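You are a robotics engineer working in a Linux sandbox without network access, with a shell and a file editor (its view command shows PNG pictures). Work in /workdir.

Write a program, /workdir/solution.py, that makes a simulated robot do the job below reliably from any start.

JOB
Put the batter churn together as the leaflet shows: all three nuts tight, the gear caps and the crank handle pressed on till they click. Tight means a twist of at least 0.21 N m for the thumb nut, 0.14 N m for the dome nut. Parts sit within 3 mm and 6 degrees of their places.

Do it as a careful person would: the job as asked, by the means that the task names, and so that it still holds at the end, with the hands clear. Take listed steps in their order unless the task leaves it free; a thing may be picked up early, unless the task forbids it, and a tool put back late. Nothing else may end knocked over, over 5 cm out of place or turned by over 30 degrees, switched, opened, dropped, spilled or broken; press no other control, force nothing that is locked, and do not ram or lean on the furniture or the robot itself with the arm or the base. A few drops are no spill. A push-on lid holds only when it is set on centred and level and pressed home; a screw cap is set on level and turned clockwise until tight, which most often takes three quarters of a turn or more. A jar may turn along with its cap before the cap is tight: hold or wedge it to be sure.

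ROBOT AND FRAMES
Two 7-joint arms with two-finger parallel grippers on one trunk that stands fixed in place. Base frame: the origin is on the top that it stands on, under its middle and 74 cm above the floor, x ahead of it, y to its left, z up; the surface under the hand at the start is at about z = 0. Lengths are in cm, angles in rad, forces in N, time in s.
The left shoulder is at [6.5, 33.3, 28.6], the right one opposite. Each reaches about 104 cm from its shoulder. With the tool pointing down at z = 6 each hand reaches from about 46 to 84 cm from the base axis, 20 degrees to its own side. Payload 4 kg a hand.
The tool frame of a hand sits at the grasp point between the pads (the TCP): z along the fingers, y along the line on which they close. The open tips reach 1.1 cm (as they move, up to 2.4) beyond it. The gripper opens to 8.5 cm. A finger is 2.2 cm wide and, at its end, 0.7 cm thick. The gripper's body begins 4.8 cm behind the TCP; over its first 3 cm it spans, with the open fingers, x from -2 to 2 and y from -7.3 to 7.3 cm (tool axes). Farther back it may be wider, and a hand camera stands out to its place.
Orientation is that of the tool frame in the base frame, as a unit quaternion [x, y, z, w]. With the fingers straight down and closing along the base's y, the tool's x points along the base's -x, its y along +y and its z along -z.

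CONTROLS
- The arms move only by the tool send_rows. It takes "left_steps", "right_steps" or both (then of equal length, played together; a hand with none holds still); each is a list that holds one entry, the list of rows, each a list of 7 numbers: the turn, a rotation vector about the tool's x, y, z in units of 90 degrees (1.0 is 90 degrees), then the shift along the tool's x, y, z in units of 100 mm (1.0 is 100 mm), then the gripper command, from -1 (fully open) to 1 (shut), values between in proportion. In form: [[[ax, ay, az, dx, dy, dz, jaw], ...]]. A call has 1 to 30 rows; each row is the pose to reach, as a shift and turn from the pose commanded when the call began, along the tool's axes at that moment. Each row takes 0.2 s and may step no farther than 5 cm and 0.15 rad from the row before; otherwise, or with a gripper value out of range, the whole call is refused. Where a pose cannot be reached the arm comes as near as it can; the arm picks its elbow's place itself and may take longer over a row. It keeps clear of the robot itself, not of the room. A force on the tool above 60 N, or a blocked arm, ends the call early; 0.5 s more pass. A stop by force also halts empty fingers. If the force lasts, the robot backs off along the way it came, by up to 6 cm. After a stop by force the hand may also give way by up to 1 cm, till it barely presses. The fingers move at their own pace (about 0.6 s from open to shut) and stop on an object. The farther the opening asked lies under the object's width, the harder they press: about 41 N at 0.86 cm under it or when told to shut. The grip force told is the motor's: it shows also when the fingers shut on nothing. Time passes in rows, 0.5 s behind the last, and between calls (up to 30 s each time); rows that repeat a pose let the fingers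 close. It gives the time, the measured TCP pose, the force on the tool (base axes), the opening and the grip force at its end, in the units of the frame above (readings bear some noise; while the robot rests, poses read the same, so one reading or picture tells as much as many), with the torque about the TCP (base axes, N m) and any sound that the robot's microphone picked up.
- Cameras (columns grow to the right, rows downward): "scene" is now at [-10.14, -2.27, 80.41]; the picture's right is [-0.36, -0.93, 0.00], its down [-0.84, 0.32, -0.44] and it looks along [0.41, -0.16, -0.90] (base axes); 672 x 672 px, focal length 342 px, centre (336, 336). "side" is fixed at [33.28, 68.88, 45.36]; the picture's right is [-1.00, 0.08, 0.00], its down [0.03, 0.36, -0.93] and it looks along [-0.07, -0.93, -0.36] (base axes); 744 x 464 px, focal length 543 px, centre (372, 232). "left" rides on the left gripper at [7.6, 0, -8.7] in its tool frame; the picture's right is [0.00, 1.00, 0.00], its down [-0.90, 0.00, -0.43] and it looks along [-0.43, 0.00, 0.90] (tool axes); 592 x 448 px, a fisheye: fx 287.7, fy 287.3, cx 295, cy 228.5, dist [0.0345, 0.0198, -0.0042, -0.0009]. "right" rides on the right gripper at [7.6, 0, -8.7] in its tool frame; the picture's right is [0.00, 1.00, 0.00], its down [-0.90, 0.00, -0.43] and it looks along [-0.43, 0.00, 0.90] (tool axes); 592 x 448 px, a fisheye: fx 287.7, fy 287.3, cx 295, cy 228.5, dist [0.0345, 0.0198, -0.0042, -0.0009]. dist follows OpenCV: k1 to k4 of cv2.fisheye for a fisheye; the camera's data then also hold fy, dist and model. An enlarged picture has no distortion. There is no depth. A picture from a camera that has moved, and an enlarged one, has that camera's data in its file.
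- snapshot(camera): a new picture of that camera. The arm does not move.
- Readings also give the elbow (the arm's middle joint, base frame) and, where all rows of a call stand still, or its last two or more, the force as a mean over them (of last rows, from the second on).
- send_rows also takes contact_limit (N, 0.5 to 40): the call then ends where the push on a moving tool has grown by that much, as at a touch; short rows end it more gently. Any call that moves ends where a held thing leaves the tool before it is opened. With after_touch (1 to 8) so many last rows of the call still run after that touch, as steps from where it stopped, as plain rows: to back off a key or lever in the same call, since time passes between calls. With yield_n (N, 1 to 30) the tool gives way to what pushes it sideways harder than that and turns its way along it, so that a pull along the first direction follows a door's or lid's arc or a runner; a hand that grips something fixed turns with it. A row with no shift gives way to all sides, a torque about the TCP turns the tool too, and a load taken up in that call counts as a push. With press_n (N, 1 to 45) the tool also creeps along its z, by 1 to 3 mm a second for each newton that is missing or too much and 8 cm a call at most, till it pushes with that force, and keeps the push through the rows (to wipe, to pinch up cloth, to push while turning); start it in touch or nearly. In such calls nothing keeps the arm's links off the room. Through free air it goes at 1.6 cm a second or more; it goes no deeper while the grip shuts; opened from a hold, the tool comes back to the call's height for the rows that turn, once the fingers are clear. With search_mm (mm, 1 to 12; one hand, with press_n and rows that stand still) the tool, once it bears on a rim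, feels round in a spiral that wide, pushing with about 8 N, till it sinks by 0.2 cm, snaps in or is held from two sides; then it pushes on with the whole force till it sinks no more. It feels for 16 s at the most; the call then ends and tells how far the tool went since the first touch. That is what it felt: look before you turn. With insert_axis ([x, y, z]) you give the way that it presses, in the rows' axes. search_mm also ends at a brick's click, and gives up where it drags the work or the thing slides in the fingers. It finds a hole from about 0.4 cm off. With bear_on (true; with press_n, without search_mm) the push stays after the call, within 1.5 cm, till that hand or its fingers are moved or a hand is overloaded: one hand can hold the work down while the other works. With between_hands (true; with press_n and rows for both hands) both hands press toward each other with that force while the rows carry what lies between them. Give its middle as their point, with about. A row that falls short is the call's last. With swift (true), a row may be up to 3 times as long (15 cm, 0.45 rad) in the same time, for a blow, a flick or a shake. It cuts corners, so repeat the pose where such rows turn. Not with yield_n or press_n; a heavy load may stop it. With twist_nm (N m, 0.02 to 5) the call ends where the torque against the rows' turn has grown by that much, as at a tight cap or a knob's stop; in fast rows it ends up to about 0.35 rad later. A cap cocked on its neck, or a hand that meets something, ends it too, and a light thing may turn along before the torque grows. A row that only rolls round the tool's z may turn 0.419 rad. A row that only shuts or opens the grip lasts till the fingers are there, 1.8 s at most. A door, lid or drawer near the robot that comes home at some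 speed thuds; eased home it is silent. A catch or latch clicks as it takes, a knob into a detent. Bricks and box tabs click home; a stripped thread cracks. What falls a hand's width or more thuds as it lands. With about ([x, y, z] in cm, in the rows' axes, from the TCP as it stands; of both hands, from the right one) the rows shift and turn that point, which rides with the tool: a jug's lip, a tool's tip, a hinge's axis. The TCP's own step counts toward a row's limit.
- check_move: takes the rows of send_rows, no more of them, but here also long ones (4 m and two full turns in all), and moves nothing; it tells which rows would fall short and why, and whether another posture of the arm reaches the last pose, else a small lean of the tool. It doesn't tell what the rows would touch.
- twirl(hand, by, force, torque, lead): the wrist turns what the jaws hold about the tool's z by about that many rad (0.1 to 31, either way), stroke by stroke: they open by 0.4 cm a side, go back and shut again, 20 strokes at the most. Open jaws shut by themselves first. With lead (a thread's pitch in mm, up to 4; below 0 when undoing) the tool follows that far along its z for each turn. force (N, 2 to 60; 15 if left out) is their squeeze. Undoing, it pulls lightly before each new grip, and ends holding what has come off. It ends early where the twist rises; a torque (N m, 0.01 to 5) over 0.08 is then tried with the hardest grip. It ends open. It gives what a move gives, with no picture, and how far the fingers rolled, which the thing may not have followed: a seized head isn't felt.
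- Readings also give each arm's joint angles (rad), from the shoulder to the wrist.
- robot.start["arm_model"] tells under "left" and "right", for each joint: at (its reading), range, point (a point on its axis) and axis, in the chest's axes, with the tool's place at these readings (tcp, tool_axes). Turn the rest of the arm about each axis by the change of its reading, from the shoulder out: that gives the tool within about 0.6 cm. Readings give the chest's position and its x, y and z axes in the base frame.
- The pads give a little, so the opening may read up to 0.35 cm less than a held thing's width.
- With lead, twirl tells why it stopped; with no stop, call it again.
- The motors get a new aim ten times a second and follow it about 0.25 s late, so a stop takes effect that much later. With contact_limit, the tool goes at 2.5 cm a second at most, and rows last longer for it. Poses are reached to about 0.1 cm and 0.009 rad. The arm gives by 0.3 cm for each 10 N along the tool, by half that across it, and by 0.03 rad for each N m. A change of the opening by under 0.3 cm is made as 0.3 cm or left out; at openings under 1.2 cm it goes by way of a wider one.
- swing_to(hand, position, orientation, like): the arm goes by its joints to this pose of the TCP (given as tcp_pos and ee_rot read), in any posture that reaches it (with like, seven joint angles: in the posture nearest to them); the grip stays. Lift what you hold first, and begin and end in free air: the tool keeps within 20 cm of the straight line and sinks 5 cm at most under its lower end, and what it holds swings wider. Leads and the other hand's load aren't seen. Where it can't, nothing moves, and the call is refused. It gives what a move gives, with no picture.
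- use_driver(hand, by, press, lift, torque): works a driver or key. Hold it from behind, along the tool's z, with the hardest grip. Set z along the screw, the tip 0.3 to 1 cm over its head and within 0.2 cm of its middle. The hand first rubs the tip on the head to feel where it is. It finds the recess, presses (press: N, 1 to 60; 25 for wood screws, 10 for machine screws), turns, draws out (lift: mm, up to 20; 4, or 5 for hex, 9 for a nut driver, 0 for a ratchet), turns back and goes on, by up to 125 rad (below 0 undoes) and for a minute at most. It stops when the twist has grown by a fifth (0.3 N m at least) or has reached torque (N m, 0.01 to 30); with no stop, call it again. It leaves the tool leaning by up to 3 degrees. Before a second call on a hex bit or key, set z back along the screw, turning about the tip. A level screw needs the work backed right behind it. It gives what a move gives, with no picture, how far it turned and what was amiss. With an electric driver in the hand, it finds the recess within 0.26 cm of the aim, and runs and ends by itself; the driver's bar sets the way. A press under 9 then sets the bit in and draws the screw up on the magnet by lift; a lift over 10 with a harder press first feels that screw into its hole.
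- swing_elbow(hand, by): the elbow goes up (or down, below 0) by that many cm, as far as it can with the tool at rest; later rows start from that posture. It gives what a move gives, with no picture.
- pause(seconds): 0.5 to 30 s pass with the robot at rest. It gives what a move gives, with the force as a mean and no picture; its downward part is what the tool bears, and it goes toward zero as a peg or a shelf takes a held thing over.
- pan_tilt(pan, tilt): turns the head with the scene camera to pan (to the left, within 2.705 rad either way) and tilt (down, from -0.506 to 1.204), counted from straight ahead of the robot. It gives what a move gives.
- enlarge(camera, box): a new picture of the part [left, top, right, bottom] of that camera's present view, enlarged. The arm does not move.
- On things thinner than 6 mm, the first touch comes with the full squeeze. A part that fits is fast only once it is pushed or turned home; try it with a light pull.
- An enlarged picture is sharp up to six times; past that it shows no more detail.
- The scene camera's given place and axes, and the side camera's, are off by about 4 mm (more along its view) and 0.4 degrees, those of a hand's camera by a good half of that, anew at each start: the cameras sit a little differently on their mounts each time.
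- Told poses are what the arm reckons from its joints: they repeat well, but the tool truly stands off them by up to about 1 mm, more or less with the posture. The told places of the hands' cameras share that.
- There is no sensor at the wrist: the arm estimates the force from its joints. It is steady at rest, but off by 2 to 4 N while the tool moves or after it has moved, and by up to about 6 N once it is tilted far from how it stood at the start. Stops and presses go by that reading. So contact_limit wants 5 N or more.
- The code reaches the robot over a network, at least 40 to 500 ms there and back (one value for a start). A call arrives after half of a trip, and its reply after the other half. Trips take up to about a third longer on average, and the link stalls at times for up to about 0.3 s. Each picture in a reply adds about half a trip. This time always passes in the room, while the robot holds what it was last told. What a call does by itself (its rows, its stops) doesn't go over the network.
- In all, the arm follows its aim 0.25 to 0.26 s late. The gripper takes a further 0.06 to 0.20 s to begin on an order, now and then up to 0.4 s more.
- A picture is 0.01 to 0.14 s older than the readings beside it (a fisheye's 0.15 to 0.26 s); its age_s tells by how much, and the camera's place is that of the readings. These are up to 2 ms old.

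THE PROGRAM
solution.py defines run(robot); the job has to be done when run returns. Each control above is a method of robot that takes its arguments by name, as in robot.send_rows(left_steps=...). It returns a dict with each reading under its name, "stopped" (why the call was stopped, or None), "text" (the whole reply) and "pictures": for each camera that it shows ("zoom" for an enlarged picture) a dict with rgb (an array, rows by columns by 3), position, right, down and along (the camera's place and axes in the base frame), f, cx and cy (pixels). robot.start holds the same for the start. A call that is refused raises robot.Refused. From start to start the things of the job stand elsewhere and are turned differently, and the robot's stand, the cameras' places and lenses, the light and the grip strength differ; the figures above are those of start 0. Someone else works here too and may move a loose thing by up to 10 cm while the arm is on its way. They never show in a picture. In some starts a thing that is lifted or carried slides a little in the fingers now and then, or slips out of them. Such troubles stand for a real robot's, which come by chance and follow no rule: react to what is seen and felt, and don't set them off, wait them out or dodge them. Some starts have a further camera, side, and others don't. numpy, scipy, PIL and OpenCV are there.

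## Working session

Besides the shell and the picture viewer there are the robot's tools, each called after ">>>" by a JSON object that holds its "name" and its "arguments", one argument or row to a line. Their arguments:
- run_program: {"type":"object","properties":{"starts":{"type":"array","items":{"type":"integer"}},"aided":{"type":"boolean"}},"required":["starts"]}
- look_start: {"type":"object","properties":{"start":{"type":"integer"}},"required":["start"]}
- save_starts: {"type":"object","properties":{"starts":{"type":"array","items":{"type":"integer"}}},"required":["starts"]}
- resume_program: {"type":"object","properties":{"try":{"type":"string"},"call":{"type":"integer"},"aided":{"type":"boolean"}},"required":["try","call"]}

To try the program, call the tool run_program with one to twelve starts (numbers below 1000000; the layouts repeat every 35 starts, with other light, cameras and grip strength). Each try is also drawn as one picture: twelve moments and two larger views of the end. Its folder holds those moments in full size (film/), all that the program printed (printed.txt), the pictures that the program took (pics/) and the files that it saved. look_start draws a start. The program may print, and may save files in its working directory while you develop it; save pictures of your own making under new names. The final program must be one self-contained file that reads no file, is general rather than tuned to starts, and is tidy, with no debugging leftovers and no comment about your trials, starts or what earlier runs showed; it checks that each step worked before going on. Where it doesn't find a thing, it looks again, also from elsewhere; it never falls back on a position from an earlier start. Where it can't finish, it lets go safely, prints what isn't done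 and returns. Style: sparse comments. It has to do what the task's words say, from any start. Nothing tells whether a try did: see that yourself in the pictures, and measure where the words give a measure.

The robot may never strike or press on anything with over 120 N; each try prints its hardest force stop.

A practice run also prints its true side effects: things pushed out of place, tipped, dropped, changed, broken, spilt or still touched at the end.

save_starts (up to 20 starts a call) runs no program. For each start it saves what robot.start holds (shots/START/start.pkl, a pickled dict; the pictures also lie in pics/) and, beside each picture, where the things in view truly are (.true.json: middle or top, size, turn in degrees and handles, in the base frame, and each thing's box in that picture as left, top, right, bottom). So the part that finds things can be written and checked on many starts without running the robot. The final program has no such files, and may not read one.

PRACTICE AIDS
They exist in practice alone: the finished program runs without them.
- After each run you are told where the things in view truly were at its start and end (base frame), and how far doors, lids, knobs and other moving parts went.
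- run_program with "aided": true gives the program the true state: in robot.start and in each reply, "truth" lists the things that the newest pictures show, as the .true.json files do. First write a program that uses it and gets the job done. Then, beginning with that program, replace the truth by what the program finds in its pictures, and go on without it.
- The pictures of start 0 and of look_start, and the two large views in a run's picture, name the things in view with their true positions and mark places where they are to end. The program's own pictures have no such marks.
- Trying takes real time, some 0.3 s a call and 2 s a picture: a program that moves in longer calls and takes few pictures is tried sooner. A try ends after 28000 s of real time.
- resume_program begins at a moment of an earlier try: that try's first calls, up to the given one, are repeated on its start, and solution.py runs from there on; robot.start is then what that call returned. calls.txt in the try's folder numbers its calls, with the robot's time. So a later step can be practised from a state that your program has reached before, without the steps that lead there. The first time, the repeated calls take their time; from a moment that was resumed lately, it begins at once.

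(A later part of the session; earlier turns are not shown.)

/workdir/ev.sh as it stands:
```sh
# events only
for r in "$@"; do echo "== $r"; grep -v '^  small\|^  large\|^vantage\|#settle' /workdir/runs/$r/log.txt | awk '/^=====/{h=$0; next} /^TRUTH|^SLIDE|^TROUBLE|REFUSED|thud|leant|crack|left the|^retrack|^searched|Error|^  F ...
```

>>> {"name": "run_program", "arguments": {
  "starts": [0,1,2,4,5,6,7,8],
  "aided": true
}}

```text
start 0: the program ran to its end; ended at 1873 s after 731 calls; force stops 0; side effects: none; picture: runs/022_start0/film.png
truly, at the start (base frame, cm): churn foot middle [26.6, -16.4, 6.3], turned 82.0 degrees; steel mixing bowl middle [46.1, 12.8, 3.8], turned -68.0 degrees; churn bridge middle [18.4, 11.5, 4.1], turned -150.0 degrees; wire beater middle [44.0, -14.0, 1.8], turned 98.0 degrees; bowl wiper middle [44.5, -54.1, 5.3], turned -88.0 degrees; small gear middle [26.2, -43.6, 1.3], turned -105.0 degrees; wire beater middle [43.2, -28.0, 1.8], turned 133.0 degrees; bowl wiper middle [44.7, -59.6, 5.3], turned -88.0 degrees; small gear middle [24.7, -49.0, 1.3], turned -105.0 degrees; large gear middle [31.3, -56.8, 2.7], turned -105.0 degrees; crank arm middle [26.8, -64.9, 1.7], turned -105.0 degrees; gear cap middle [31.3, -44.9, 1.1], turned -105.0 degrees; thumb nut middle [23.3, -54.4, 1.0], turned -105.0 degrees; gear cap middle [30.0, -49.8, 1.1], turned -105.0 degrees; thumb nut middle [21.8, -60.0, 1.0], turned -105.0 degrees; crank handle middle [20.4, -65.5, 2.2], turned -105.0 degrees
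truly, at the end (base frame, cm): churn foot middle [26.6, -16.4, 6.3], turned 82.0 degrees; steel mixing bowl middle [26.6, -16.3, 5.2], turned -125.0 degrees; churn bridge middle [26.7, -16.3, 13.9], turned -98.0 degrees; wire beater middle [26.3, -19.7, 8.5], turned 85.0 degrees; bowl wiper middle [25.8, -22.6, 8.9], turned 84.0 degrees; small gear middle [26.3, -19.7, 13.0], turned -5.0 degrees; wire beater middle [27.1, -12.9, 8.5], turned -8.0 degrees; bowl wiper middle [27.6, -10.1, 8.9], turned 82.0 degrees; small gear middle [27.1, -12.9, 13.0], turned -8.0 degrees; large gear middle [26.7, -16.4, 14.4], turned -9.0 degrees; crank arm middle [27.1, -13.7, 16.6], turned 81.0 degrees; gear cap middle [27.1, -12.9, 14.6], turned -21.0 degrees; thumb nut middle [28.1, -5.7, 12.0], turned -46.0 degrees; gear cap middle [26.3, -19.7, 14.6], turned 12.0 degrees; thumb nut middle [25.2, -27.1, 12.0], turned -113.0 degrees; crank handle middle [27.6, -10.5, 18.1], turned 14.0 degrees
The churn is assembled.

start 1: the program ran to its end; ended at 1309 s after 446 calls; force stops 0; side effects: none; picture: runs/022_start1/film.png
truly, at the start (base frame, cm): churn foot middle [20.9, 15.5, 6.3], turned 88.0 degrees; steel mixing bowl middle [37.0, 41.3, 3.8], turned -93.0 degrees; churn bridge middle [12.3, 46.0, 4.0], turned -170.0 degrees; wire beater middle [39.5, 14.4, 1.8], turned 67.0 degrees; bowl wiper middle [41.9, -19.8, 5.3], turned -93.0 degrees; small gear middle [22.9, -9.0, 1.3], turned -89.0 degrees; wire beater middle [41.8, 3.1, 1.8], turned 105.0 degrees; bowl wiper middle [41.6, -25.3, 5.3], turned -93.0 degrees; small gear middle [23.0, -14.6, 1.3], turned -89.0 degrees; large gear middle [31.4, -20.4, 2.7], turned -89.0 degrees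; crank arm middle [29.2, -29.4, 1.7], turned -89.0 degrees; gear cap middle [28.2, -9.0, 1.1], turned -89.0 degrees; thumb nut middle [23.1, -20.2, 1.0], turned -89.0 degrees; gear cap middle [28.3, -14.0, 1.1], turned -89.0 degrees; thumb nut middle [23.1, -26.0, 1.0], turned -89.0 degrees; crank handle middle [23.2, -31.6, 2.2], turned -89.0 degrees
truly, at the end (base frame, cm): churn foot middle [20.9, 15.5, 6.3], turned 88.0 degrees; steel mixing bowl middle [20.8, 15.6, 5.2], turned 171.0 degrees; churn bridge middle [20.9, 15.4, 13.9], turned 88.0 degrees; wire beater middle [39.5, 14.4, 1.8], turned 67.0 degrees; bowl wiper middle [41.9, -19.8, 5.3], turned -93.0 degrees; small gear middle [22.9, -9.0, 1.3], turned -89.0 degrees; wire beater middle [41.8, 3.1, 1.8], turned 105.0 degrees; bowl wiper middle [41.6, -25.3, 5.3], turned -93.0 degrees; small gear middle [23.0, -14.6, 1.3], turned -89.0 degrees; large gear middle [31.4, -20.4, 2.7], turned -89.0 degrees; crank arm middle [29.2, -29.4, 1.7], turned -89.0 degrees; gear cap middle [28.2, -9.0, 1.1], turned -89.0 degrees; thumb nut middle [20.5, 4.7, 12.0], turned -178.0 degrees; gear cap middle [28.3, -14.0, 1.1], turned -89.0 degrees; thumb nut middle [21.9, 25.7, 12.9], turned 70.0 degrees; crank handle middle [23.2, -31.6, 2.2], turned -89.0 degrees
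Trouble: the thumb nut does not sit in its place
Trouble: the thumb nut is not where it was
Trouble: no thumb nut is to be seen
Trouble: no thumb nut is to be seen
Trouble: no thumb nut is to be seen
Trouble: no thumb nut is to be seen
Trouble: no thumb nut is to be seen
Stopped, as it went wrong 7 times. Not done: thumb nuts, wipers, beaters, small gears, gear caps, large gear, crank arm, dome nut, crank handle.

start 2: the program ran to its end; ended at 238 s after 122 calls; force stops 0; side effects: none; picture: runs/022_start2/film.png
truly, at the start (base frame, cm): churn foot middle [29.5, 14.5, 6.3], turned 12.0 degrees; steel mixing bowl middle [41.5, 36.8, 3.8], turned -99.0 degrees; churn bridge middle [18.0, 40.5, 4.7], turned -77.0 degrees; wire beater middle [52.3, -16.8, 1.6], turned 145.0 degrees; bowl wiper middle [46.0, -28.2, 5.3], turned -77.0 degrees; small gear middle [24.4, -1.4, 1.3], turned -96.0 degrees; wire beater middle [46.7, -4.7, 1.8], turned -110.0 degrees; bowl wiper middle [47.2, -33.5, 5.3], turned -77.0 degrees; small gear middle [23.8, -6.9, 1.3], turned -96.0 degrees; large gear middle [31.4, -13.7, 2.7], turned -96.0 degrees; crank arm middle [28.2, -22.3, 1.7], turned -96.0 degrees; gear cap middle [29.7, -1.9, 1.1], turned -96.0 degrees; thumb nut middle [23.2, -12.5, 1.0], turned -96.0 degrees; gear cap middle [29.1, -6.9, 1.1], turned -96.0 degrees; thumb nut middle [22.6, -18.3, 1.0], turned -96.0 degrees; crank handle middle [22.0, -23.8, 2.2], turned -96.0 degrees
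truly, at the end (base frame, cm): churn foot middle [29.5, 14.5, 6.3], turned 12.0 degrees; steel mixing bowl middle [29.5, 14.4, 5.2], turned -179.0 degrees; churn bridge middle [18.0, 40.5, 4.7], turned -77.0 degrees; wire beater middle [52.3, -16.8, 1.6], turned 145.0 degrees; bowl wiper middle [46.0, -28.2, 5.3], turned -77.0 degrees; small gear middle [24.4, -1.4, 1.3], turned -96.0 degrees; wire beater middle [46.7, -4.7, 1.8], turned -110.0 degrees; bowl wiper middle [47.2, -33.5, 5.3], turned -77.0 degrees; small gear middle [23.8, -6.9, 1.3], turned -96.0 degrees; large gear middle [31.4, -13.7, 2.7], turned -96.0 degrees; crank arm middle [28.2, -22.3, 1.7], turned -96.0 degrees; gear cap middle [29.7, -1.9, 1.1], turned -96.0 degrees; thumb nut middle [23.2, -12.5, 1.0], turned -96.0 degrees; gear cap middle [29.1, -6.9, 1.1], turned -96.0 degrees; thumb nut middle [22.6, -18.3, 1.0], turned -96.0 degrees; crank handle middle [22.0, -23.8, 2.2], turned -96.0 degrees
Trouble: the bowl is not where it was
Trouble: no hand can bring the bridge to its place
Trouble: no hand can bring the bridge to its place
Trouble: no hand can bring the bridge to its place
Trouble: no hand can bring the bridge to its place
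Trouble: no hand can bring the bridge to its place
Trouble: no hand can bring the bridge to its place
Trouble: no hand can bring the bridge to its place
Stopped, as it went wrong 7 times. Not done: bridge, thumb nuts, wipers, beaters, small gears, gear caps, large gear, crank arm, dome nut, crank handle.

start 4: the program ran to its end; ended at 915 s after 349 calls; force stops 0; side effects: none; picture: runs/022_start4/film.png
truly, at the start (base frame, cm): churn foot middle [26.5, 6.7, 6.3], turned 11.0 degrees; steel mixing bowl middle [44.6, 44.7, 3.8], turned -69.0 degrees; churn bridge middle [21.1, 33.0, 3.7], turned 88.0 degrees; wire beater middle [48.1, 22.8, 1.8], turned 127.0 degrees; bowl wiper middle [45.3, -29.3, 5.3], turned -90.0 degrees; small gear middle [24.7, -13.0, 1.3], turned -102.0 degrees; wire beater middle [59.9, -21.6, 1.6], turned 161.0 degrees; bowl wiper middle [45.3, -34.8, 5.3], turned -90.0 degrees; small gear middle [23.5, -18.4, 1.3], turned -102.0 degrees; large gear middle [30.5, -25.9, 2.7], turned -102.0 degrees; crank arm middle [26.4, -34.2, 1.7], turned -102.0 degrees; gear cap middle [29.9, -14.0, 1.1], turned -102.0 degrees; thumb nut middle [22.4, -23.9, 1.0], turned -102.0 degrees; gear cap middle [28.8, -18.9, 1.1], turned -102.0 degrees; thumb nut middle [21.2, -29.6, 1.0], turned -102.0 degrees; crank handle middle [20.1, -35.1, 2.2], turned -102.0 degrees
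truly, at the end (base frame, cm): churn foot middle [26.5, 6.7, 6.3], turned 11.0 degrees; steel mixing bowl middle [26.5, 6.6, 5.2], turned -131.0 degrees; churn bridge middle [26.5, 6.7, 13.9], turned 11.0 degrees; wire beater middle [48.1, 22.8, 1.8], turned 127.0 degrees; bowl wiper middle [20.2, 5.5, 8.9], turned -169.0 degrees; small gear middle [24.7, -13.0, 1.3], turned -102.0 degrees; wire beater middle [59.9, -21.6, 1.6], turned 161.0 degrees; bowl wiper middle [32.7, 8.0, 8.9], turned 11.0 degrees; small gear middle [23.5, -18.4, 1.3], turned -102.0 degrees; large gear middle [30.5, -25.9, 2.7], turned -102.0 degrees; crank arm middle [26.4, -34.2, 1.7], turned -102.0 degrees; gear cap middle [29.9, -14.0, 1.1], turned -102.0 degrees; thumb nut middle [37.1, 8.7, 12.0], turned -104.0 degrees; gear cap middle [28.8, -18.9, 1.1], turned -102.0 degrees; thumb nut middle [15.9, 4.7, 12.0], turned -133.0 degrees; crank handle middle [20.1, -35.1, 2.2], turned -102.0 degrees
Trouble: no hand can bring the beater to its place
Trouble: no hand can bring the beater to its place
Trouble: no hand can bring the beater to its place
Trouble: no hand can bring the beater to its place
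Trouble: no hand can bring the beater to its place
Trouble: no hand can bring the beater to its place
Trouble: no hand can bring the beater to its place
Stopped, as it went wrong 7 times. Not done: beaters, small gears, gear caps, large gear, crank arm, dome nut, crank handle.

start 5: the program ran to its end; ended at 2082 s after 790 calls; force stops 0; side effects: none; picture: runs/022_start5/film.png
truly, at the start (base frame, cm): churn foot middle [26.7, -17.1, 6.3], turned 115.0 degrees; steel mixing bowl middle [42.2, 17.9, 3.8], turned 44.0 degrees; churn bridge middle [16.3, 17.2, 5.0], turned -95.0 degrees; wire beater middle [56.3, -55.2, 1.6], turned -161.0 degrees; bowl wiper middle [42.0, -54.7, 5.3], turned -93.0 degrees; small gear middle [22.8, -38.0, 1.3], turned -87.0 degrees; wire beater middle [2.5, -61.8, 1.6], turned -161.0 degrees; bowl wiper middle [41.7, -60.2, 5.3], turned -93.0 degrees; small gear middle [23.1, -43.6, 1.3], turned -87.0 degrees; large gear middle [31.6, -49.1, 2.7], turned -87.0 degrees; crank arm middle [29.8, -58.1, 1.7], turned -87.0 degrees; gear cap middle [28.1, -37.8, 1.1], turned -87.0 degrees; thumb nut middle [23.3, -49.2, 1.0], turned -87.0 degrees; gear cap middle [28.3, -42.8, 1.1], turned -87.0 degrees; thumb nut middle [23.6, -55.0, 1.0], turned -87.0 degrees; crank handle middle [23.9, -60.6, 2.2], turned -87.0 degrees
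truly, at the end (base frame, cm): churn foot middle [26.7, -17.1, 6.3], turned 115.0 degrees; steel mixing bowl middle [26.7, -17.0, 5.2], turned -5.0 degrees; churn bridge middle [26.8, -17.1, 13.9], turned -65.0 degrees; wire beater middle [25.4, -14.0, 8.5], turned 70.0 degrees; bowl wiper middle [24.2, -11.3, 8.9], turned 114.0 degrees; small gear middle [25.4, -14.1, 13.0], turned -20.0 degrees; wire beater middle [28.2, -20.2, 8.5], turned -149.0 degrees; bowl wiper middle [29.3, -22.9, 8.9], turned 115.0 degrees; small gear middle [28.2, -20.3, 13.0], turned 31.0 degrees; large gear middle [26.8, -17.1, 14.4], turned -61.0 degrees; crank arm middle [25.5, -14.8, 16.6], turned 119.0 degrees; gear cap middle [25.4, -14.0, 14.6], turned -79.0 degrees; thumb nut middle [31.3, -26.9, 12.0], turned -81.0 degrees; gear cap middle [28.2, -20.2, 14.6], turned -91.0 degrees; thumb nut middle [22.2, -7.2, 12.0], turned -19.0 degrees; crank handle middle [23.9, -11.9, 18.1], turned 58.0 degrees
Trouble: the crank handle is not where it was
The churn is assembled.

start 6: the program ran to its end; ended at 1188 s after 375 calls; force stops 0; side effects: none; picture: runs/022_start6/film.png
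truly, at the start (base frame, cm): churn foot middle [32.7, 2.0, 6.3], turned -15.0 degrees; steel mixing bowl middle [49.2, 32.1, 3.8], turned 66.0 degrees; churn bridge middle [23.7, 27.5, 5.3], turned -111.0 degrees; wire beater middle [8.9, -18.4, 1.6], turned 64.0 degrees; bowl wiper middle [40.3, -28.0, 5.3], turned -80.0 degrees; small gear middle [19.5, -16.8, 1.3], turned -97.0 degrees; wire beater middle [56.2, -27.2, 1.6], turned -40.0 degrees; bowl wiper middle [41.3, -33.4, 5.3], turned -80.0 degrees; small gear middle [18.8, -22.3, 1.3], turned -97.0 degrees; large gear middle [26.3, -29.2, 2.7], turned -97.0 degrees; crank arm middle [22.9, -37.8, 1.7], turned -97.0 degrees; gear cap middle [24.8, -17.5, 1.1], turned -97.0 degrees; thumb nut middle [18.1, -27.9, 1.0], turned -97.0 degrees; gear cap middle [24.2, -22.4, 1.1], turned -97.0 degrees; thumb nut middle [17.4, -33.6, 1.0], turned -97.0 degrees; crank handle middle [16.7, -39.2, 2.2], turned -97.0 degrees
truly, at the end (base frame, cm): churn foot middle [32.7, 2.1, 6.3], turned -15.0 degrees; steel mixing bowl middle [32.7, 1.9, 5.2], turned 22.0 degrees; churn bridge middle [32.7, 2.0, 13.9], turned 165.0 degrees; wire beater middle [36.0, 1.2, 8.5], turned -18.0 degrees; bowl wiper middle [38.9, 0.4, 8.9], turned -15.0 degrees; small gear middle [19.5, -16.8, 1.3], turned -97.0 degrees; wire beater middle [56.2, -27.2, 1.6], turned -40.0 degrees; bowl wiper middle [26.6, 3.7, 8.9], turned 165.0 degrees; small gear middle [18.8, -22.3, 1.3], turned -97.0 degrees; large gear middle [26.3, -29.2, 2.7], turned -97.0 degrees; crank arm middle [22.9, -37.8, 1.7], turned -97.0 degrees; gear cap middle [24.8, -17.5, 1.1], turned -97.0 degrees; thumb nut middle [43.2, -0.7, 12.0], turned -129.0 degrees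; gear cap middle [24.2, -22.4, 1.1], turned -97.0 degrees; thumb nut middle [22.3, 4.8, 12.0], turned 139.0 degrees; crank handle middle [16.7, -39.2, 2.2], turned -97.0 degrees
Trouble: there is no free way for the arm
Trouble: no hand can bring the beater to its place
Trouble: no hand can bring the beater to its place
Trouble: no hand can bring the beater to its place
Trouble: no hand can bring the beater to its place
Trouble: no hand can bring the beater to its place
Trouble: no hand can bring the beater to its place
Trouble: no hand can bring the beater to its place
Stopped, as it went wrong 7 times. Not done: beaters, small gears, gear caps, large gear, crank arm, dome nut, crank handle.

start 7: the program ran to its end; ended at 729 s after 363 calls; force stops 0; side effects: none; picture: runs/022_start7/film.png
truly, at the start (base frame, cm): churn foot middle [30.0, 4.5, 6.3], turned -6.0 degrees; steel mixing bowl middle [39.6, 40.1, 3.8], turned -114.0 degrees; churn bridge middle [20.1, 43.8, 5.3], turned 91.0 degrees; wire beater middle [47.5, -7.8, 4.2], turned -167.0 degrees; bowl wiper middle [46.4, -25.6, 5.3], turned -90.0 degrees; small gear middle [27.6, -10.0, 1.3], turned -90.0 degrees; wire beater middle [42.4, -40.9, 1.6], turned -79.0 degrees; bowl wiper middle [46.4, -31.1, 5.3], turned -90.0 degrees; small gear middle [27.6, -15.6, 1.3], turned -90.0 degrees; large gear middle [35.9, -21.5, 2.7], turned -90.0 degrees; crank arm middle [33.6, -30.4, 1.7], turned -90.0 degrees; gear cap middle [32.9, -10.0, 1.1], turned -90.0 degrees; thumb nut middle [27.6, -21.2, 1.0], turned -90.0 degrees; gear cap middle [32.9, -15.0, 1.1], turned -90.0 degrees; thumb nut middle [27.6, -27.0, 1.0], turned -90.0 degrees; crank handle middle [27.6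, -32.6, 2.2], turned -90.0 degrees
truly, at the end (base frame, cm): churn foot middle [30.0, 4.5, 6.3], turned -6.0 degrees; steel mixing bowl middle [30.0, 4.5, 5.2], turned -173.0 degrees; churn bridge middle [29.9, 4.5, 13.9], turned -6.0 degrees; wire beater middle [47.5, -7.8, 4.2], turned -167.0 degrees; bowl wiper middle [46.4, -25.6, 5.3], turned -90.0 degrees; small gear middle [27.6, -10.0, 1.3], turned -90.0 degrees; wire beater middle [42.4, -40.9, 1.6], turned -79.0 degrees; bowl wiper middle [46.4, -31.1, 5.3], turned -90.0 degrees; small gear middle [27.6, -15.6, 1.3], turned -90.0 degrees; large gear middle [35.9, -21.5, 2.7], turned -90.0 degrees; crank arm middle [33.6, -30.4, 1.7], turned -90.0 degrees; gear cap middle [32.9, -10.0, 1.1], turned -90.0 degrees; thumb nut middle [48.2, 4.5, 0.6], turned -92.0 degrees; gear cap middle [32.9, -15.0, 1.1], turned -90.0 degrees; thumb nut middle [41.9, 5.2, 12.0], turned 78.0 degrees; crank handle middle [27.6, -32.6, 2.2], turned -90.0 degrees
Trouble: the thumb nut does not sit in its place
Trouble: the thumb nut is not where it was
Trouble: the thumb nut is not tight on its seat
Trouble: the thumb nut is not where it was
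Trouble: the thumb nut is not where it was
Trouble: the thumb nut is not where it was
Trouble: the thumb nut is not where it was
Trouble: the thumb nut is not where it was
Trouble: the thumb nut is not where it was
Stopped, as it went wrong 7 times. Not done: thumb nuts, wipers, beaters, small gears, gear caps, large gear, crank arm, dome nut, crank handle.

start 8: the program ran to its end; ended at 1826 s after 773 calls; force stops 0; side effects: none; picture: runs/022_start8/film.png
truly, at the start (base frame, cm): churn foot middle [27.1, 14.3, 6.3], turned -96.0 degrees; steel mixing bowl middle [41.3, 45.6, 3.8], turned 86.0 degrees; churn bridge middle [16.9, 53.7, 5.3], turned -79.0 degrees; wire beater middle [41.4, -39.3, 1.6], turned -134.0 degrees; bowl wiper middle [41.9, -18.6, 5.3], turned -87.0 degrees; small gear middle [22.6, -5.0, 1.3], turned -90.0 degrees; wire beater middle [55.1, -19.4, 1.6], turned -10.0 degrees; bowl wiper middle [42.2, -24.1, 5.3], turned -87.0 degrees; small gear middle [22.6, -10.6, 1.3], turned -90.0 degrees; large gear middle [30.9, -16.5, 2.7], turned -90.0 degrees; crank arm middle [28.6, -25.4, 1.7], turned -90.0 degrees; gear cap middle [27.9, -5.0, 1.1], turned -90.0 degrees; thumb nut middle [22.6, -16.2, 1.0], turned -90.0 degrees; gear cap middle [27.9, -10.0, 1.1], turned -90.0 degrees; thumb nut middle [22.6, -22.0, 1.0], turned -90.0 degrees; crank handle middle [22.6, -27.6, 2.2], turned -90.0 degrees
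truly, at the end (base frame, cm): churn foot middle [27.1, 14.3, 6.3], turned -97.0 degrees; steel mixing bowl middle [27.1, 14.4, 5.2], turned 3.0 degrees; churn bridge middle [27.0, 14.3, 13.9], turned 83.0 degrees; wire beater middle [26.6, 10.9, 8.5], turned 127.0 degrees; bowl wiper middle [26.3, 8.0, 8.9], turned -96.0 degrees; small gear middle [27.5, 17.6, 13.0], turned -52.0 degrees; wire beater middle [27.5, 17.7, 8.5], turned -52.0 degrees; bowl wiper middle [27.8, 20.6, 8.9], turned -95.0 degrees; small gear middle [26.6, 10.9, 13.0], turned -53.0 degrees; large gear middle [27.1, 14.3, 14.4], turned -7.0 degrees; crank arm middle [26.9, 11.6, 16.7], turned -95.0 degrees; gear cap middle [26.6, 10.9, 14.6], turned -96.0 degrees; thumb nut middle [25.8, 3.6, 12.0], turned -138.0 degrees; gear cap middle [27.5, 17.7, 14.6], turned -56.0 degrees; thumb nut middle [28.3, 25.0, 12.0], turned -157.0 degrees; crank handle middle [26.6, 8.3, 18.1], turned -69.0 degrees
Trouble: there is no free way for the arm
Trouble: there is no free way for the arm
Trouble: the thumb nut is not where it was
Trouble: the crank handle is not where it was
The churn is assembled.
```

```bash
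cd /workdir; W=135 sh ev.sh 022_start0 022_start1 022_start2 022_start4 022_start5 022_start6 022_start7 022_start8 | grep -v 'TRUTH [0-9]* steel' | uniq | cut -c1-135
```

```text
== 022_start0
===== tighten right 0.0
===== tighten left 0.0
TRUTH 283 thumb nut [25.2, -27.1, 12.8] -90.0 0 -> [25.1, -27.1, 12.4] 90.0 0
TRUTH 284 thumb nut [25.1, -27.1, 12.4] 90.0 0 -> [25.2, -27.1, 12.1] -96.0 0
===== wiper right 1.37 lean 0.0 [44.68 -59.4 5.17]
SLIDE 305 bowl wiper [-5.46 0.01 10.33] -> [-5.52 -0.05 16.33] at [44.5 -54.1 5.3] -88.0 0
SLIDE 306 bowl wiper [-5.52 -0.05 16.33] -> [0.61 20.63 21.59] at [44.5 -54.1 5.3] -88.0 0
SLIDE 307 bowl wiper [0.61 20.63 21.59] -> [-35.29 17.69 25.14] at [44.5 -54.1 5.3] -88.0 0
SLIDE 311 bowl wiper [-35.29 17.69 25.14] -> [-41.56 25.21 16.6] at [44.5 -54.1 5.3] -88.0 0
SLIDE 314 bowl wiper [-41.56 25.21 16.6] -> [-41.76 21.74 16.79] at [44.5 -54.1 5.3] -88.0 0
SLIDE 317 bowl wiper [-41.76 21.74 16.79] -> [-41.73 21.89 16.23] at [44.5 -54.1 5.3] -88.0 0
SLIDE 319 bowl wiper [-41.73 21.89 16.23] -> [-41.79 21.86 14.69] at [44.5 -54.1 5.3] -88.0 0
SLIDE 320 bowl wiper [-41.79 21.86 14.69] -> [-41.78 21.85 10.1] at [44.5 -54.1 5.3] -88.0 0
SLIDE 321 bowl wiper [-41.78 21.85 10.1] -> [-41.77 21.81 8.76] at [44.5 -54.1 5.3] -88.0 0
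===== stage beater left 1.17 5.38 [43.81 -13.46 1.15] [43. -4. 1.9]
TRUTH 411 wire beater [45.2, -6.2, 1.9] -136.0 86 -> [45.0, -6.3, 1.8] -136.0 88
===== beater left 4.23 lean 0.8 [45.04 -6.08 1.72]
TRUTH 422 wire beater [45.0, -6.3, 1.8] -136.0 88 -> [44.9, -6.3, 1.8] -134.0 89
TRUTH 442 bowl wiper [25.8, -22.6, 8.9] 82.0 0 -> [25.8, -22.4, 9.0] 82.0 4
TRUTH 443 bowl wiper [25.8, -22.4, 9.0] 82.0 4 -> [25.8, -22.6, 8.9] 84.0 0
===== gear cap right 2.21 lean 0.2 [31.26 -44.94 1.03]
SLIDE 528 gear cap [1.07 5.05 6.57] -> [-7.5 16.84 16.55] at [30. -49.8 1.1] -105.0 0
SLIDE 529 gear cap [-7.5 16.84 16.55] -> [-20.72 17.09 26.97] at [30. -49.8 1.1] -105.0 0
SLIDE 533 gear cap [-20.72 17.09 26.97] -> [-29.17 16.37 24.59] at [30. -49.8 1.1] -105.0 0
SLIDE 536 gear cap [-29.17 16.37 24.59] -> [-29.48 16.37 23.07] at [30. -49.8 1.1] -105.0 0
SLIDE 540 gear cap [-29.48 16.37 23.07] -> [-29.7 16.33 22.11] at [30. -49.8 1.1] -105.0 0
===== crank arm right 0.41 lean 0.0 [26.86 -64.96 1.6]
TRUTH 639 crank arm [27.1, -13.8, 16.8] 83.0 1 -> [27.1, -13.7, 16.6] 82.0 6
===== tighten left 0.0
TRUTH 691 crank arm [27.1, -13.7, 16.6] 82.0 6 -> [27.1, -13.7, 16.7] 81.0 4
===== crank handle right 0.0 lean 0.0 [20.45 -65.58 2.21]
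TRUTH 725 crank arm [27.1, -13.7, 16.7] 81.0 4 -> [27.1, -13.7, 16.6] 81.0 6
TRUTH 726 crank arm [27.1, -13.7, 16.6] 81.0 6 -> [27.1, -13.7, 16.6] 81.0 4
TRUTH 726 crank handle [27.7, -10.4, 17.9] 14.0 5 -> [27.6, -10.5, 18.1] 14.0 4
real 2029 cpu 152 calls 731 pics 225
== 022_start1
===== tighten left 0.0
===== thumb nut left 1.7 lean 0.2 [22.93 -26.75 0.97]
SLIDE 232 thumb nut [0.18 -0.02 2.09] -> [0.3 -0.02 2.42] at [21.5 26.2 16.5] 80.0 1
TRUTH 241 thumb nut [21.4, 26.2, 13.1] 80.0 1 -> [21.9, 25.7, 12.9] 70.0 53
TROUBLE the thumb nut does not sit in its place
===== thumb nut right 0.44 lean 0.15 [21.86 25.74 13.02]
TROUBLE the thumb nut is not where it was
TROUBLE no thumb nut is to be seen
real 1329 cpu 267 calls 446 pics 158
== 022_start2
===== bowl left 0.41 lean 0.12 [41.56 37.12 3.59]
TROUBLE the bowl is not where it was
===== bowl left 0.61 lean 0.12 [41.6 36.94 3.74]
TROUBLE no hand can bring the bridge to its place
real 366 cpu 109 calls 122 pics 58
== 022_start4
===== tighten right 0.0
===== wiper right 1.59 lean 0.0 [45.27 -34.96 5.17]
TRUTH 283 bowl wiper [45.3, -34.8, 5.3] -90.0 0 -> [45.3, -34.8, 5.3] -93.0 0
SLIDE 287 bowl wiper [-5.66 0.31 10.31] -> [-5.8 0.31 16.36] at [45.3 -29.3 5.3] -90.0 0
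SLIDE 288 bowl wiper [-5.8 0.31 16.36] -> [3.25 31.46 25.03] at [45.3 -29.3 5.3] -90.0 0
SLIDE 292 bowl wiper [3.25 31.46 25.03] -> [8.59 39.65 16.47] at [45.3 -29.3 5.3] -90.0 0
SLIDE 292 bowl wiper [-0.07 0.03 5.31] -> [-0.14 -0.12 5.67] at [29.1 8. 16.3] 11.0 0
SLIDE 295 bowl wiper [8.59 39.65 16.47] -> [4.93 38.96 16.3] at [45.3 -29.3 5.3] -90.0 0
SLIDE 298 bowl wiper [4.93 38.96 16.3] -> [11.02 32.62 25.29] at [45.3 -29.3 5.3] -90.0 0
SLIDE 302 bowl wiper [11.02 32.62 25.29] -> [9.05 39.61 16.88] at [45.3 -29.3 5.3] -90.0 0
SLIDE 305 bowl wiper [9.05 39.61 16.88] -> [5.64 38.8 17.07] at [45.3 -29.3 5.3] -90.0 0
SLIDE 309 bowl wiper [5.64 38.8 17.07] -> [5.38 38.89 15.34] at [45.3 -29.3 5.3] -90.0 0
SLIDE 310 bowl wiper [5.38 38.89 15.34] -> [5.3 38.91 10.71] at [45.3 -29.3 5.3] -90.0 0
SLIDE 311 bowl wiper [5.3 38.91 10.71] -> [5.23 38.95 9.08] at [45.3 -29.3 5.3] -90.0 0
TRUTH 312 bowl wiper [32.6, 7.9, 9.0] 12.0 4 -> [32.7, 8.0, 8.9] 11.0 0
===== wiper right 1.4 lean 0.0 [45.19 -29.43 5.3]
SLIDE 341 bowl wiper [0.19 -0.13 5.16] -> [-0.1 -0.01 5.33] at [20.2 5.5 14.8] -169.0 0
TROUBLE no hand can bring the beater to its place
real 1240 cpu 290 calls 349 pics 122
== 022_start5
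TRUTH-MISS beater [2. -61.3 0.5] 0.62 err [-0.49 0.47 -1.09] tilt 83/84 yaw -162/-161.0
===== bowl left 0.39 lean 0.12 [42.13 18.12 3.73]
===== tighten left 0.0
TRUTH 232 thumb nut [22.2, -7.3, 12.8] 2.0 0 -> [22.2, -7.2, 12.4] 146.0 0
===== thumb nut right 1.03 lean 0.2 [23.14 -49.23 0.93]
TRUTH 265 thumb nut [31.4, -26.8, 13.1] -60.0 2 -> [31.2, -26.9, 12.8] -63.0 0
===== tighten left 0.0
TRUTH 285 thumb nut [31.2, -26.9, 12.4] 122.0 0 -> [31.3, -26.9, 12.1] -61.0 0
===== wiper right 1.49 lean 0.0 [41.81 -54.51 5.23]
TRUTH 303 bowl wiper [42.0, -54.7, 5.3] -93.0 0 -> [42.0, -54.7, 5.3] -90.0 0
SLIDE 307 bowl wiper [5.69 0.35 10.12] -> [-7.99 28.07 18.01] at [41.7 -60.2 5.3] -93.0 0
SLIDE 308 bowl wiper [-7.99 28.07 18.01] -> [-45.62 -9.67 25.1] at [41.7 -60.2 5.3] -93.0 0
SLIDE 312 bowl wiper [-45.62 -9.67 25.1] -> [-53.17 -1.4 16.77] at [41.7 -60.2 5.3] -93.0 0
SLIDE 315 bowl wiper [-53.17 -1.4 16.77] -> [-51.71 -4.54 16.66] at [41.7 -60.2 5.3] -93.0 0
SLIDE 318 bowl wiper [-51.71 -4.54 16.66] -> [-51.43 -4.39 17.59] at [41.7 -60.2 5.3] -93.0 0
SLIDE 319 bowl wiper [-51.43 -4.39 17.59] -> [-51.43 -4.35 16.01] at [41.7 -60.2 5.3] -93.0 0
SLIDE 320 bowl wiper [-51.43 -4.35 16.01] -> [-51.59 -4.29 11.42] at [41.7 -60.2 5.3] -93.0 0
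SLIDE 321 bowl wiper [-51.59 -4.29 11.42] -> [-51.61 -4.29 9.97] at [41.7 -60.2 5.3] -93.0 0
===== stage beater right 0.68 4.05 [56.03 -55.11 1.55] [58. -55. 1.9]
TRUTH 374 wire beater [60.0, -57.1, 1.7] -132.0 87 -> [60.0, -57.2, 1.6] -129.0 85
===== stage beater right 5.62 9.0 [2.01 -61.33 0.51] [58. -55. 1.9]
TRUTH 434 wire beater [60.1, -57.1, 1.8] -134.0 88 -> [60.3, -56.9, 1.8] -134.0 88
===== gear cap left 1.91 lean 0.3 [28.06 -42.38 1.02]
TRUTH 607 wire beater [28.1, -20.1, 8.5] -149.0 0 -> [28.2, -20.3, 8.5] -149.0 0
===== crank arm right 0.5 lean 0.0 [29.6 -58.04 1.56]
TRUTH 675 crank arm [25.7, -14.8, 16.8] 114.0 1 -> [25.7, -14.7, 16.6] 114.0 6
===== tighten left 0.0
TRUTH 725 crank arm [25.7, -14.7, 16.6] 114.0 6 -> [25.7, -14.7, 16.7] 112.0 4
===== crank handle right 0.0 lean 0.0 [23.69 -60.5 2.16]
TROUBLE the crank handle is not where it was
===== crank handle right 0.11 lean 0.0 [23.89 -60.61 1.83]
TRUTH 767 crank arm [25.7, -14.7, 16.7] 112.0 4 -> [25.8, -14.6, 16.6] 112.0 5
searched 0.8 [1.29 -2.62]
TRUTH 769 crank arm [25.8, -14.6, 16.6] 112.0 5 -> [25.6, -14.7, 16.6] 116.0 5
searched 0.35 [-0.91 -1.52]
TRUTH 770 large gear [26.8, -17.1, 14.4] -66.0 0 -> [26.8, -17.1, 14.4] -61.0 0
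TRUTH 770 crank arm [25.6, -14.7, 16.6] 116.0 5 -> [25.5, -14.9, 16.7] 119.0 4
TRUTH 785 crank arm [25.5, -14.9, 16.7] 119.0 4 -> [25.5, -14.8, 16.6] 119.0 6
TRUTH 786 crank handle [23.9, -11.8, 17.9] 57.0 6 -> [23.9, -11.9, 18.1] 58.0 4
TRUTH 786 crank arm [25.5, -14.8, 16.6] 119.0 6 -> [25.5, -14.8, 16.6] 119.0 4
real 2263 cpu 191 calls 790 pics 235
== 022_start6
TRUTH-MISS beater [56.1 -27.1 3.4] 0.58 err [-0.07 0.15 1.79] tilt 75/85 yaw 130/-40.0
===== bowl left 0.4 lean 0.12 [49.32 32.02 3.95]
===== thumb nut left 0.31 lean 0.0 [18.24 -28.36 0.96]
===== tighten left 0.0
===== wiper right 1.63 lean 0.0 [41.25 -33.37 5.33]
TROUBLE there is no free way for the arm
===== wiper left 1.96 lean 0.15 [40.5 -28.23 5.27]
SLIDE 277 bowl wiper [4.08 -0.12 11.12] -> [9.11 24.16 26.98] at [41.3 -33.4 5.3] -80.0 0
SLIDE 281 bowl wiper [9.11 24.16 26.98] -> [9.81 35.32 19.95] at [41.3 -33.4 5.3] -80.0 0
SLIDE 284 bowl wiper [9.81 35.32 19.95] -> [8.65 32.12 18.16] at [41.3 -33.4 5.3] -80.0 0
SLIDE 288 bowl wiper [8.65 32.12 18.16] -> [8.86 32.07 16.48] at [41.3 -33.4 5.3] -80.0 0
SLIDE 289 bowl wiper [8.86 32.07 16.48] -> [9.54 32.09 11.92] at [41.3 -33.4 5.3] -80.0 0
SLIDE 290 bowl wiper [9.54 32.09 11.92] -> [9.83 32.1 10.46] at [41.3 -33.4 5.3] -80.0 0
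===== wiper right 1.45 lean 0.0 [41.25 -33.37 5.33]
TRUTH 306 bowl wiper [41.3, -33.4, 5.3] -80.0 0 -> [41.2, -33.4, 5.3] -77.0 0
===== beater right 6.28 lean 0.95 [8.81 -19.03 1.41]
TRUTH 338 wire beater [8.9, -18.4, 1.6] 64.0 84 -> [8.9, -18.2, 1.8] 64.0 88
TROUBLE no hand can bring the beater to its place
 #363 t1077 r send_ 10r j0.62 {'contact_limit': 15} [46.66, -2.35, 22.11] F [1.1, -1.6, -2.5] w 1.59 0.1 STOP row 10 (right hand): the 
TROUBLE no hand can bring the beater to its place
 #364 t1095 r send_ 1r j0.62 [46.65, -2.35, 22.12] F [1.0, -1.6, -2.4] w 1.59 0.0 the right forearm leant on something, up to 10 N | ha
 #365 t1098 r send_ 10r j0.62 {'contact_limit': 15} [45.34, -2.6, 22.24] F [-1.3, -1.5, -3.5] w 1.59 0.1 STOP row 2 (right hand): the a
TROUBLE no hand can bring the beater to its place
 #367 t1119 r send_ 10r j0.62 {'contact_limit': 15} [45.01, -3.12, 23.24] F [0.4, -2.0, -3.3] w 1.59 0.0 STOP row 6 (right hand): the a
TROUBLE no hand can bring the beater to its place
 #373 t1181 r send_ 10r j0.62 {'contact_limit': 15} [46.39, -3.64, 24.35] F [-1.6, -1.5, -2.6] w 1.59 0.1 right hand out of reach, appr
 #374 t1185 r swing [42.0, -33.08, 30.01] F [0.6, -0.9, 0.0] w 1.59 0.1 the right forearm leant on something, up to 34 N | hardest pres
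real 1254 cpu 209 calls 375 pics 131
== 022_start7
===== bowl left 0.4 lean 0.12 [39.41 40.24 3.73]
===== thumb nut right 1.05 lean 0.2 [27.67 -20.98 0.94]
TRUTH 188 thumb nut [40.8, 3.6, 13.1] -58.0 0 -> [41.0, 4.1, 12.8] -51.0 49
TROUBLE the thumb nut does not sit in its place
===== thumb nut right 0.37 lean 0.0 [40.88 4.13 12.69]
TROUBLE the thumb nut is not where it was
===== thumb nut right 1.12 lean 0.2 [27.7 -26.75 0.95]
TRUTH 279 thumb nut [41.0, 4.1, 12.8] -51.0 49 -> [41.3, 4.8, 12.6] -57.0 24
SLIDE 284 thumb nut [1. 0.33 3.6] -> [1.28 0.46 3.38] at [41.4 4.9 12.5] -58.0 26
TRUTH 284 churn bridge [29.9, 4.4, 13.9] -6.0 1 -> [29.9, 4.6, 13.9] -6.0 1
SLIDE 285 thumb nut [1.28 0.46 3.38] -> [1.89 0.83 2.87] at [41.5 5.2 12.] -56.0 2
TRUTH 287 thumb nut [41.8, 5.6, 12.0] -56.0 5 -> [41.8, 5.5, 12.0] -56.0 0
TRUTH 287 thumb nut [40.9, 4.2, 13.3] -43.0 2 -> [40.9, 4.0, 13.2] -43.0 4
===== tighten left 0.0
TRUTH 303 thumb nut [41.8, 5.5, 12.0] -56.0 0 -> [48.2, 4.5, 0.6] -92.0 0
TRUTH 303 thumb nut [40.9, 4.0, 13.2] -43.0 4 -> [40.8, 4.4, 12.7] 107.0 39
 #303 t616 l twirl {'by': 31, 'force': 15, 'torque': 0.3, 'lead': 1.5} [40.74, 4.12, 15.39] F [-0.6, -0.3, 1.4] w 4.08 0.0 ('J', [0.016
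TRUTH 304 thumb nut [40.8, 4.4, 12.7] 107.0 39 -> [41.9, 5.2, 12.0] 78.0 0
TROUBLE the thumb nut is not tight on its seat
===== tighten right 1.02
TROUBLE the thumb nut is not where it was
===== tighten left 0.96
TROUBLE the thumb nut is not where it was
===== tighten right 1.26
TROUBLE the thumb nut is not where it was
===== tighten right 1.06
TROUBLE the thumb nut is not where it was
===== tighten left 1.01
TROUBLE the thumb nut is not where it was
===== tighten right 1.03
TROUBLE the thumb nut is not where it was
real 779 cpu 154 calls 363 pics 141
== 022_start8
TROUBLE there is no free way for the arm
===== thumb nut left 0.17 lean 0.0 [22.52 -16.36 0.93]
===== tighten left 0.0
TRUTH 205 thumb nut [25.9, 3.6, 12.8] -120.0 0 -> [25.8, 3.6, 12.4] -4.0 0
TRUTH 207 thumb nut [25.8, 3.6, 12.2] 5.0 0 -> [25.8, 3.5, 12.0] -139.0 0
===== thumb nut left 1.28 lean 0.15 [22.54 -22.09 0.95]
TRUTH 216 thumb nut [22.6, -22.0, 1.0] -90.0 0 -> [25.1, -18.1, 1.0] -89.0 0
TRUTH 218 thumb nut [25.1, -18.1, 1.0] -89.0 0 -> [25.8, -17.1, 1.0] -88.0 0
TROUBLE the thumb nut is not where it was
===== tighten right 0.0
===== wiper right 1.43 lean 0.0 [42.35 -18.06 5.13]
TRUTH 299 bowl wiper [41.9, -18.6, 5.3] -87.0 0 -> [41.8, -18.6, 5.3] -87.0 2
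SLIDE 303 bowl wiper [-5.39 0.21 9.91] -> [-23.53 14.79 25.48] at [42. -24.1 5.3] -87.0 0
SLIDE 307 bowl wiper [-23.53 14.79 25.48] -> [-30.06 22.31 16.96] at [42. -24.1 5.3] -87.0 0
SLIDE 310 bowl wiper [-30.06 22.31 16.96] -> [-30.3 18.74 16.93] at [42. -24.1 5.3] -87.0 0
SLIDE 313 bowl wiper [-30.3 18.74 16.93] -> [-30.14 18.96 16.75] at [42. -24.1 5.3] -87.0 0
SLIDE 314 bowl wiper [-30.14 18.96 16.75] -> [-30.23 18.92 15.15] at [42. -24.1 5.3] -87.0 0
SLIDE 315 bowl wiper [-30.23 18.92 15.15] -> [-30.31 18.85 10.5] at [42. -24.1 5.3] -87.0 0
SLIDE 316 bowl wiper [-30.31 18.85 10.5] -> [-30.3 18.84 9.21] at [42. -24.1 5.3] -87.0 0
===== stage beater right 0.89 4.09 [54.96 -19.62 1.49] [55. -22. 1.9]
TRUTH 413 wire beater [56.9, -24.0, 1.7] -137.0 87 -> [56.9, -24.2, 1.6] -139.0 85
===== small gear right 1.89 lean 0.0 [22.6 -10.52 0.98]
SLIDE 467 small gear [3.07 -4.57 6.25] -> [-8.68 2.26 21.98] at [22.6 -5. 1.3] -90.0 0
SLIDE 472 small gear [-8.68 2.26 21.98] -> [-16.36 1.01 19.39] at [22.6 -5. 1.3] -90.0 0
SLIDE 475 small gear [-16.36 1.01 19.39] -> [-16.34 1.49 16.46] at [22.6 -5. 1.3] -90.0 0
SLIDE 479 small gear [-16.34 1.49 16.46] -> [-16.26 1.5 13.57] at [22.6 -5. 1.3] -90.0 0
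===== gear cap right 1.91 lean 0.15 [27.91 -5.06 1.02]
SLIDE 535 gear cap [-5.05 2.64 5.89] -> [-5.98 2.46 11.76] at [27.9 -10. 1.1] -90.0 0
SLIDE 536 gear cap [-5.98 2.46 11.76] -> [-11.62 12.31 20.65] at [27.9 -10. 1.1] -90.0 0
SLIDE 540 gear cap [-11.62 12.31 20.65] -> [-18.77 13.63 16.9] at [27.9 -10. 1.1] -90.0 0
SLIDE 543 gear cap [-18.77 13.63 16.9] -> [-18.2 13.59 14.01] at [27.9 -10. 1.1] -90.0 0
SLIDE 546 gear cap [-18.2 13.59 14.01] -> [-18.15 13.58 13.7] at [27.9 -10. 1.1] -90.0 0
SLIDE 547 gear cap [-18.15 13.58 13.7] -> [-18.06 13.65 12.78] at [27.9 -10. 1.1] -90.0 0
===== crank arm left 0.75 lean 0.15 [28.59 -25.39 1.62]
TRUTH 650 crank arm [26.8, 11.7, 16.8] -97.0 1 -> [26.8, 11.6, 16.6] -97.0 7
===== tighten right 0.0
TRUTH 699 crank arm [26.8, 11.6, 16.6] -97.0 7 -> [26.8, 11.6, 16.7] -97.0 4
===== crank handle left 0.93 lean 0.3 [22.62 -27.66 1.81]
TROUBLE the crank handle is not where it was
===== crank handle left 1.04 lean 0.3 [22.63 -27.63 2.17]
TRUTH 738 dome nut [32.6, -7.5, 1.4] -90.0 0 -> [27.0, 14.3, 17.8] -37.0 0
retrack 0.53 352 [0.81 -2.86 0.07 0.01 0. -0.32]
searched -0.49 [0.37 -3.06]
TRUTH 766 crank arm [26.8, 11.6, 16.7] -97.0 4 -> [26.8, 11.6, 16.6] -96.0 6
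TRUTH 767 crank handle [26.6, 8.3, 17.9] -70.0 5 -> [26.6, 8.3, 18.1] -69.0 4
TRUTH 767 crank arm [26.8, 11.6, 16.6] -96.0 6 -> [26.9, 11.6, 16.7] -95.0 4
real 2088 cpu 196 calls 773 pics 226
```

```bash
cd /workdir && wc -l src/*.py && ls && cat build.sh lg.sh ev.sh && nproc && free -g
```

```text
    97 src/a_geometry.py
   309 src/b_shapes.py
   266 src/c_vision.py
   197 src/d_arm.py
   250 src/e_world.py
   122 src/f_plan.py
   138 src/g_robot.py
   379 src/h_job.py
   136 src/i_run.py
    39 src/x_job.py
    39 src/x_job0.py
    76 src/x_lib.py
    11 src/x_test.py
    96 src/z_debug.py
  2155 total
__pycache__
build.sh
e1.py
ed.py
ev.sh
lg.sh
lib.py
m1.py
m2.py
m3.py
mont.py
o1.py
o2.py
o3.py
off.py
pics
runs
shots
solution.py
src
src_bak1
start0
t1.py
tr.py
cd /workdir; cat src/[a-i]_*.py "$@" src/z_debug.py > solution.py; python -c "import ast;ast.parse(open('solution.py').read())"
grep -v '^ R \|^  small\|^  large\|^vantage\|#settle' /workdir/runs/$1/log.txt | awk '!/^   #/ || /STOP|click|thud|leant|crack|left the/' | sed 's/  */ /g; s/\[ /[/g; s/ \]/]/g' | cut -c1-${2:-170}
# events only
for r in "$@"; do echo "== $r"; grep -v '^  small\|^  large\|^vantage\|#settle' /workdir/runs/$r/log.txt | awk '/^=====/{h=$0; next} /^TRUTH|^SLIDE|^TROUBLE|REFUSED|thud|leant|crack|left the|^retrack|^searched|Error|^  File|^real/{ if(h!=""){print h; h=""}; print}' | grep -v '^TRUTH [0-9]* \(thumb\|dome\) nut \[\([^,]*, [^,]*\),.*-> \[\2,' | sed 's/  */ /g; s/\[ /[/g; s/ \]/]/g' | cut -c1-${W:-150}; done
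2
               total        used        free      shared  buff/cache   available
Mem:               3           0           3           0           0           3
Swap:              0           0           0
```

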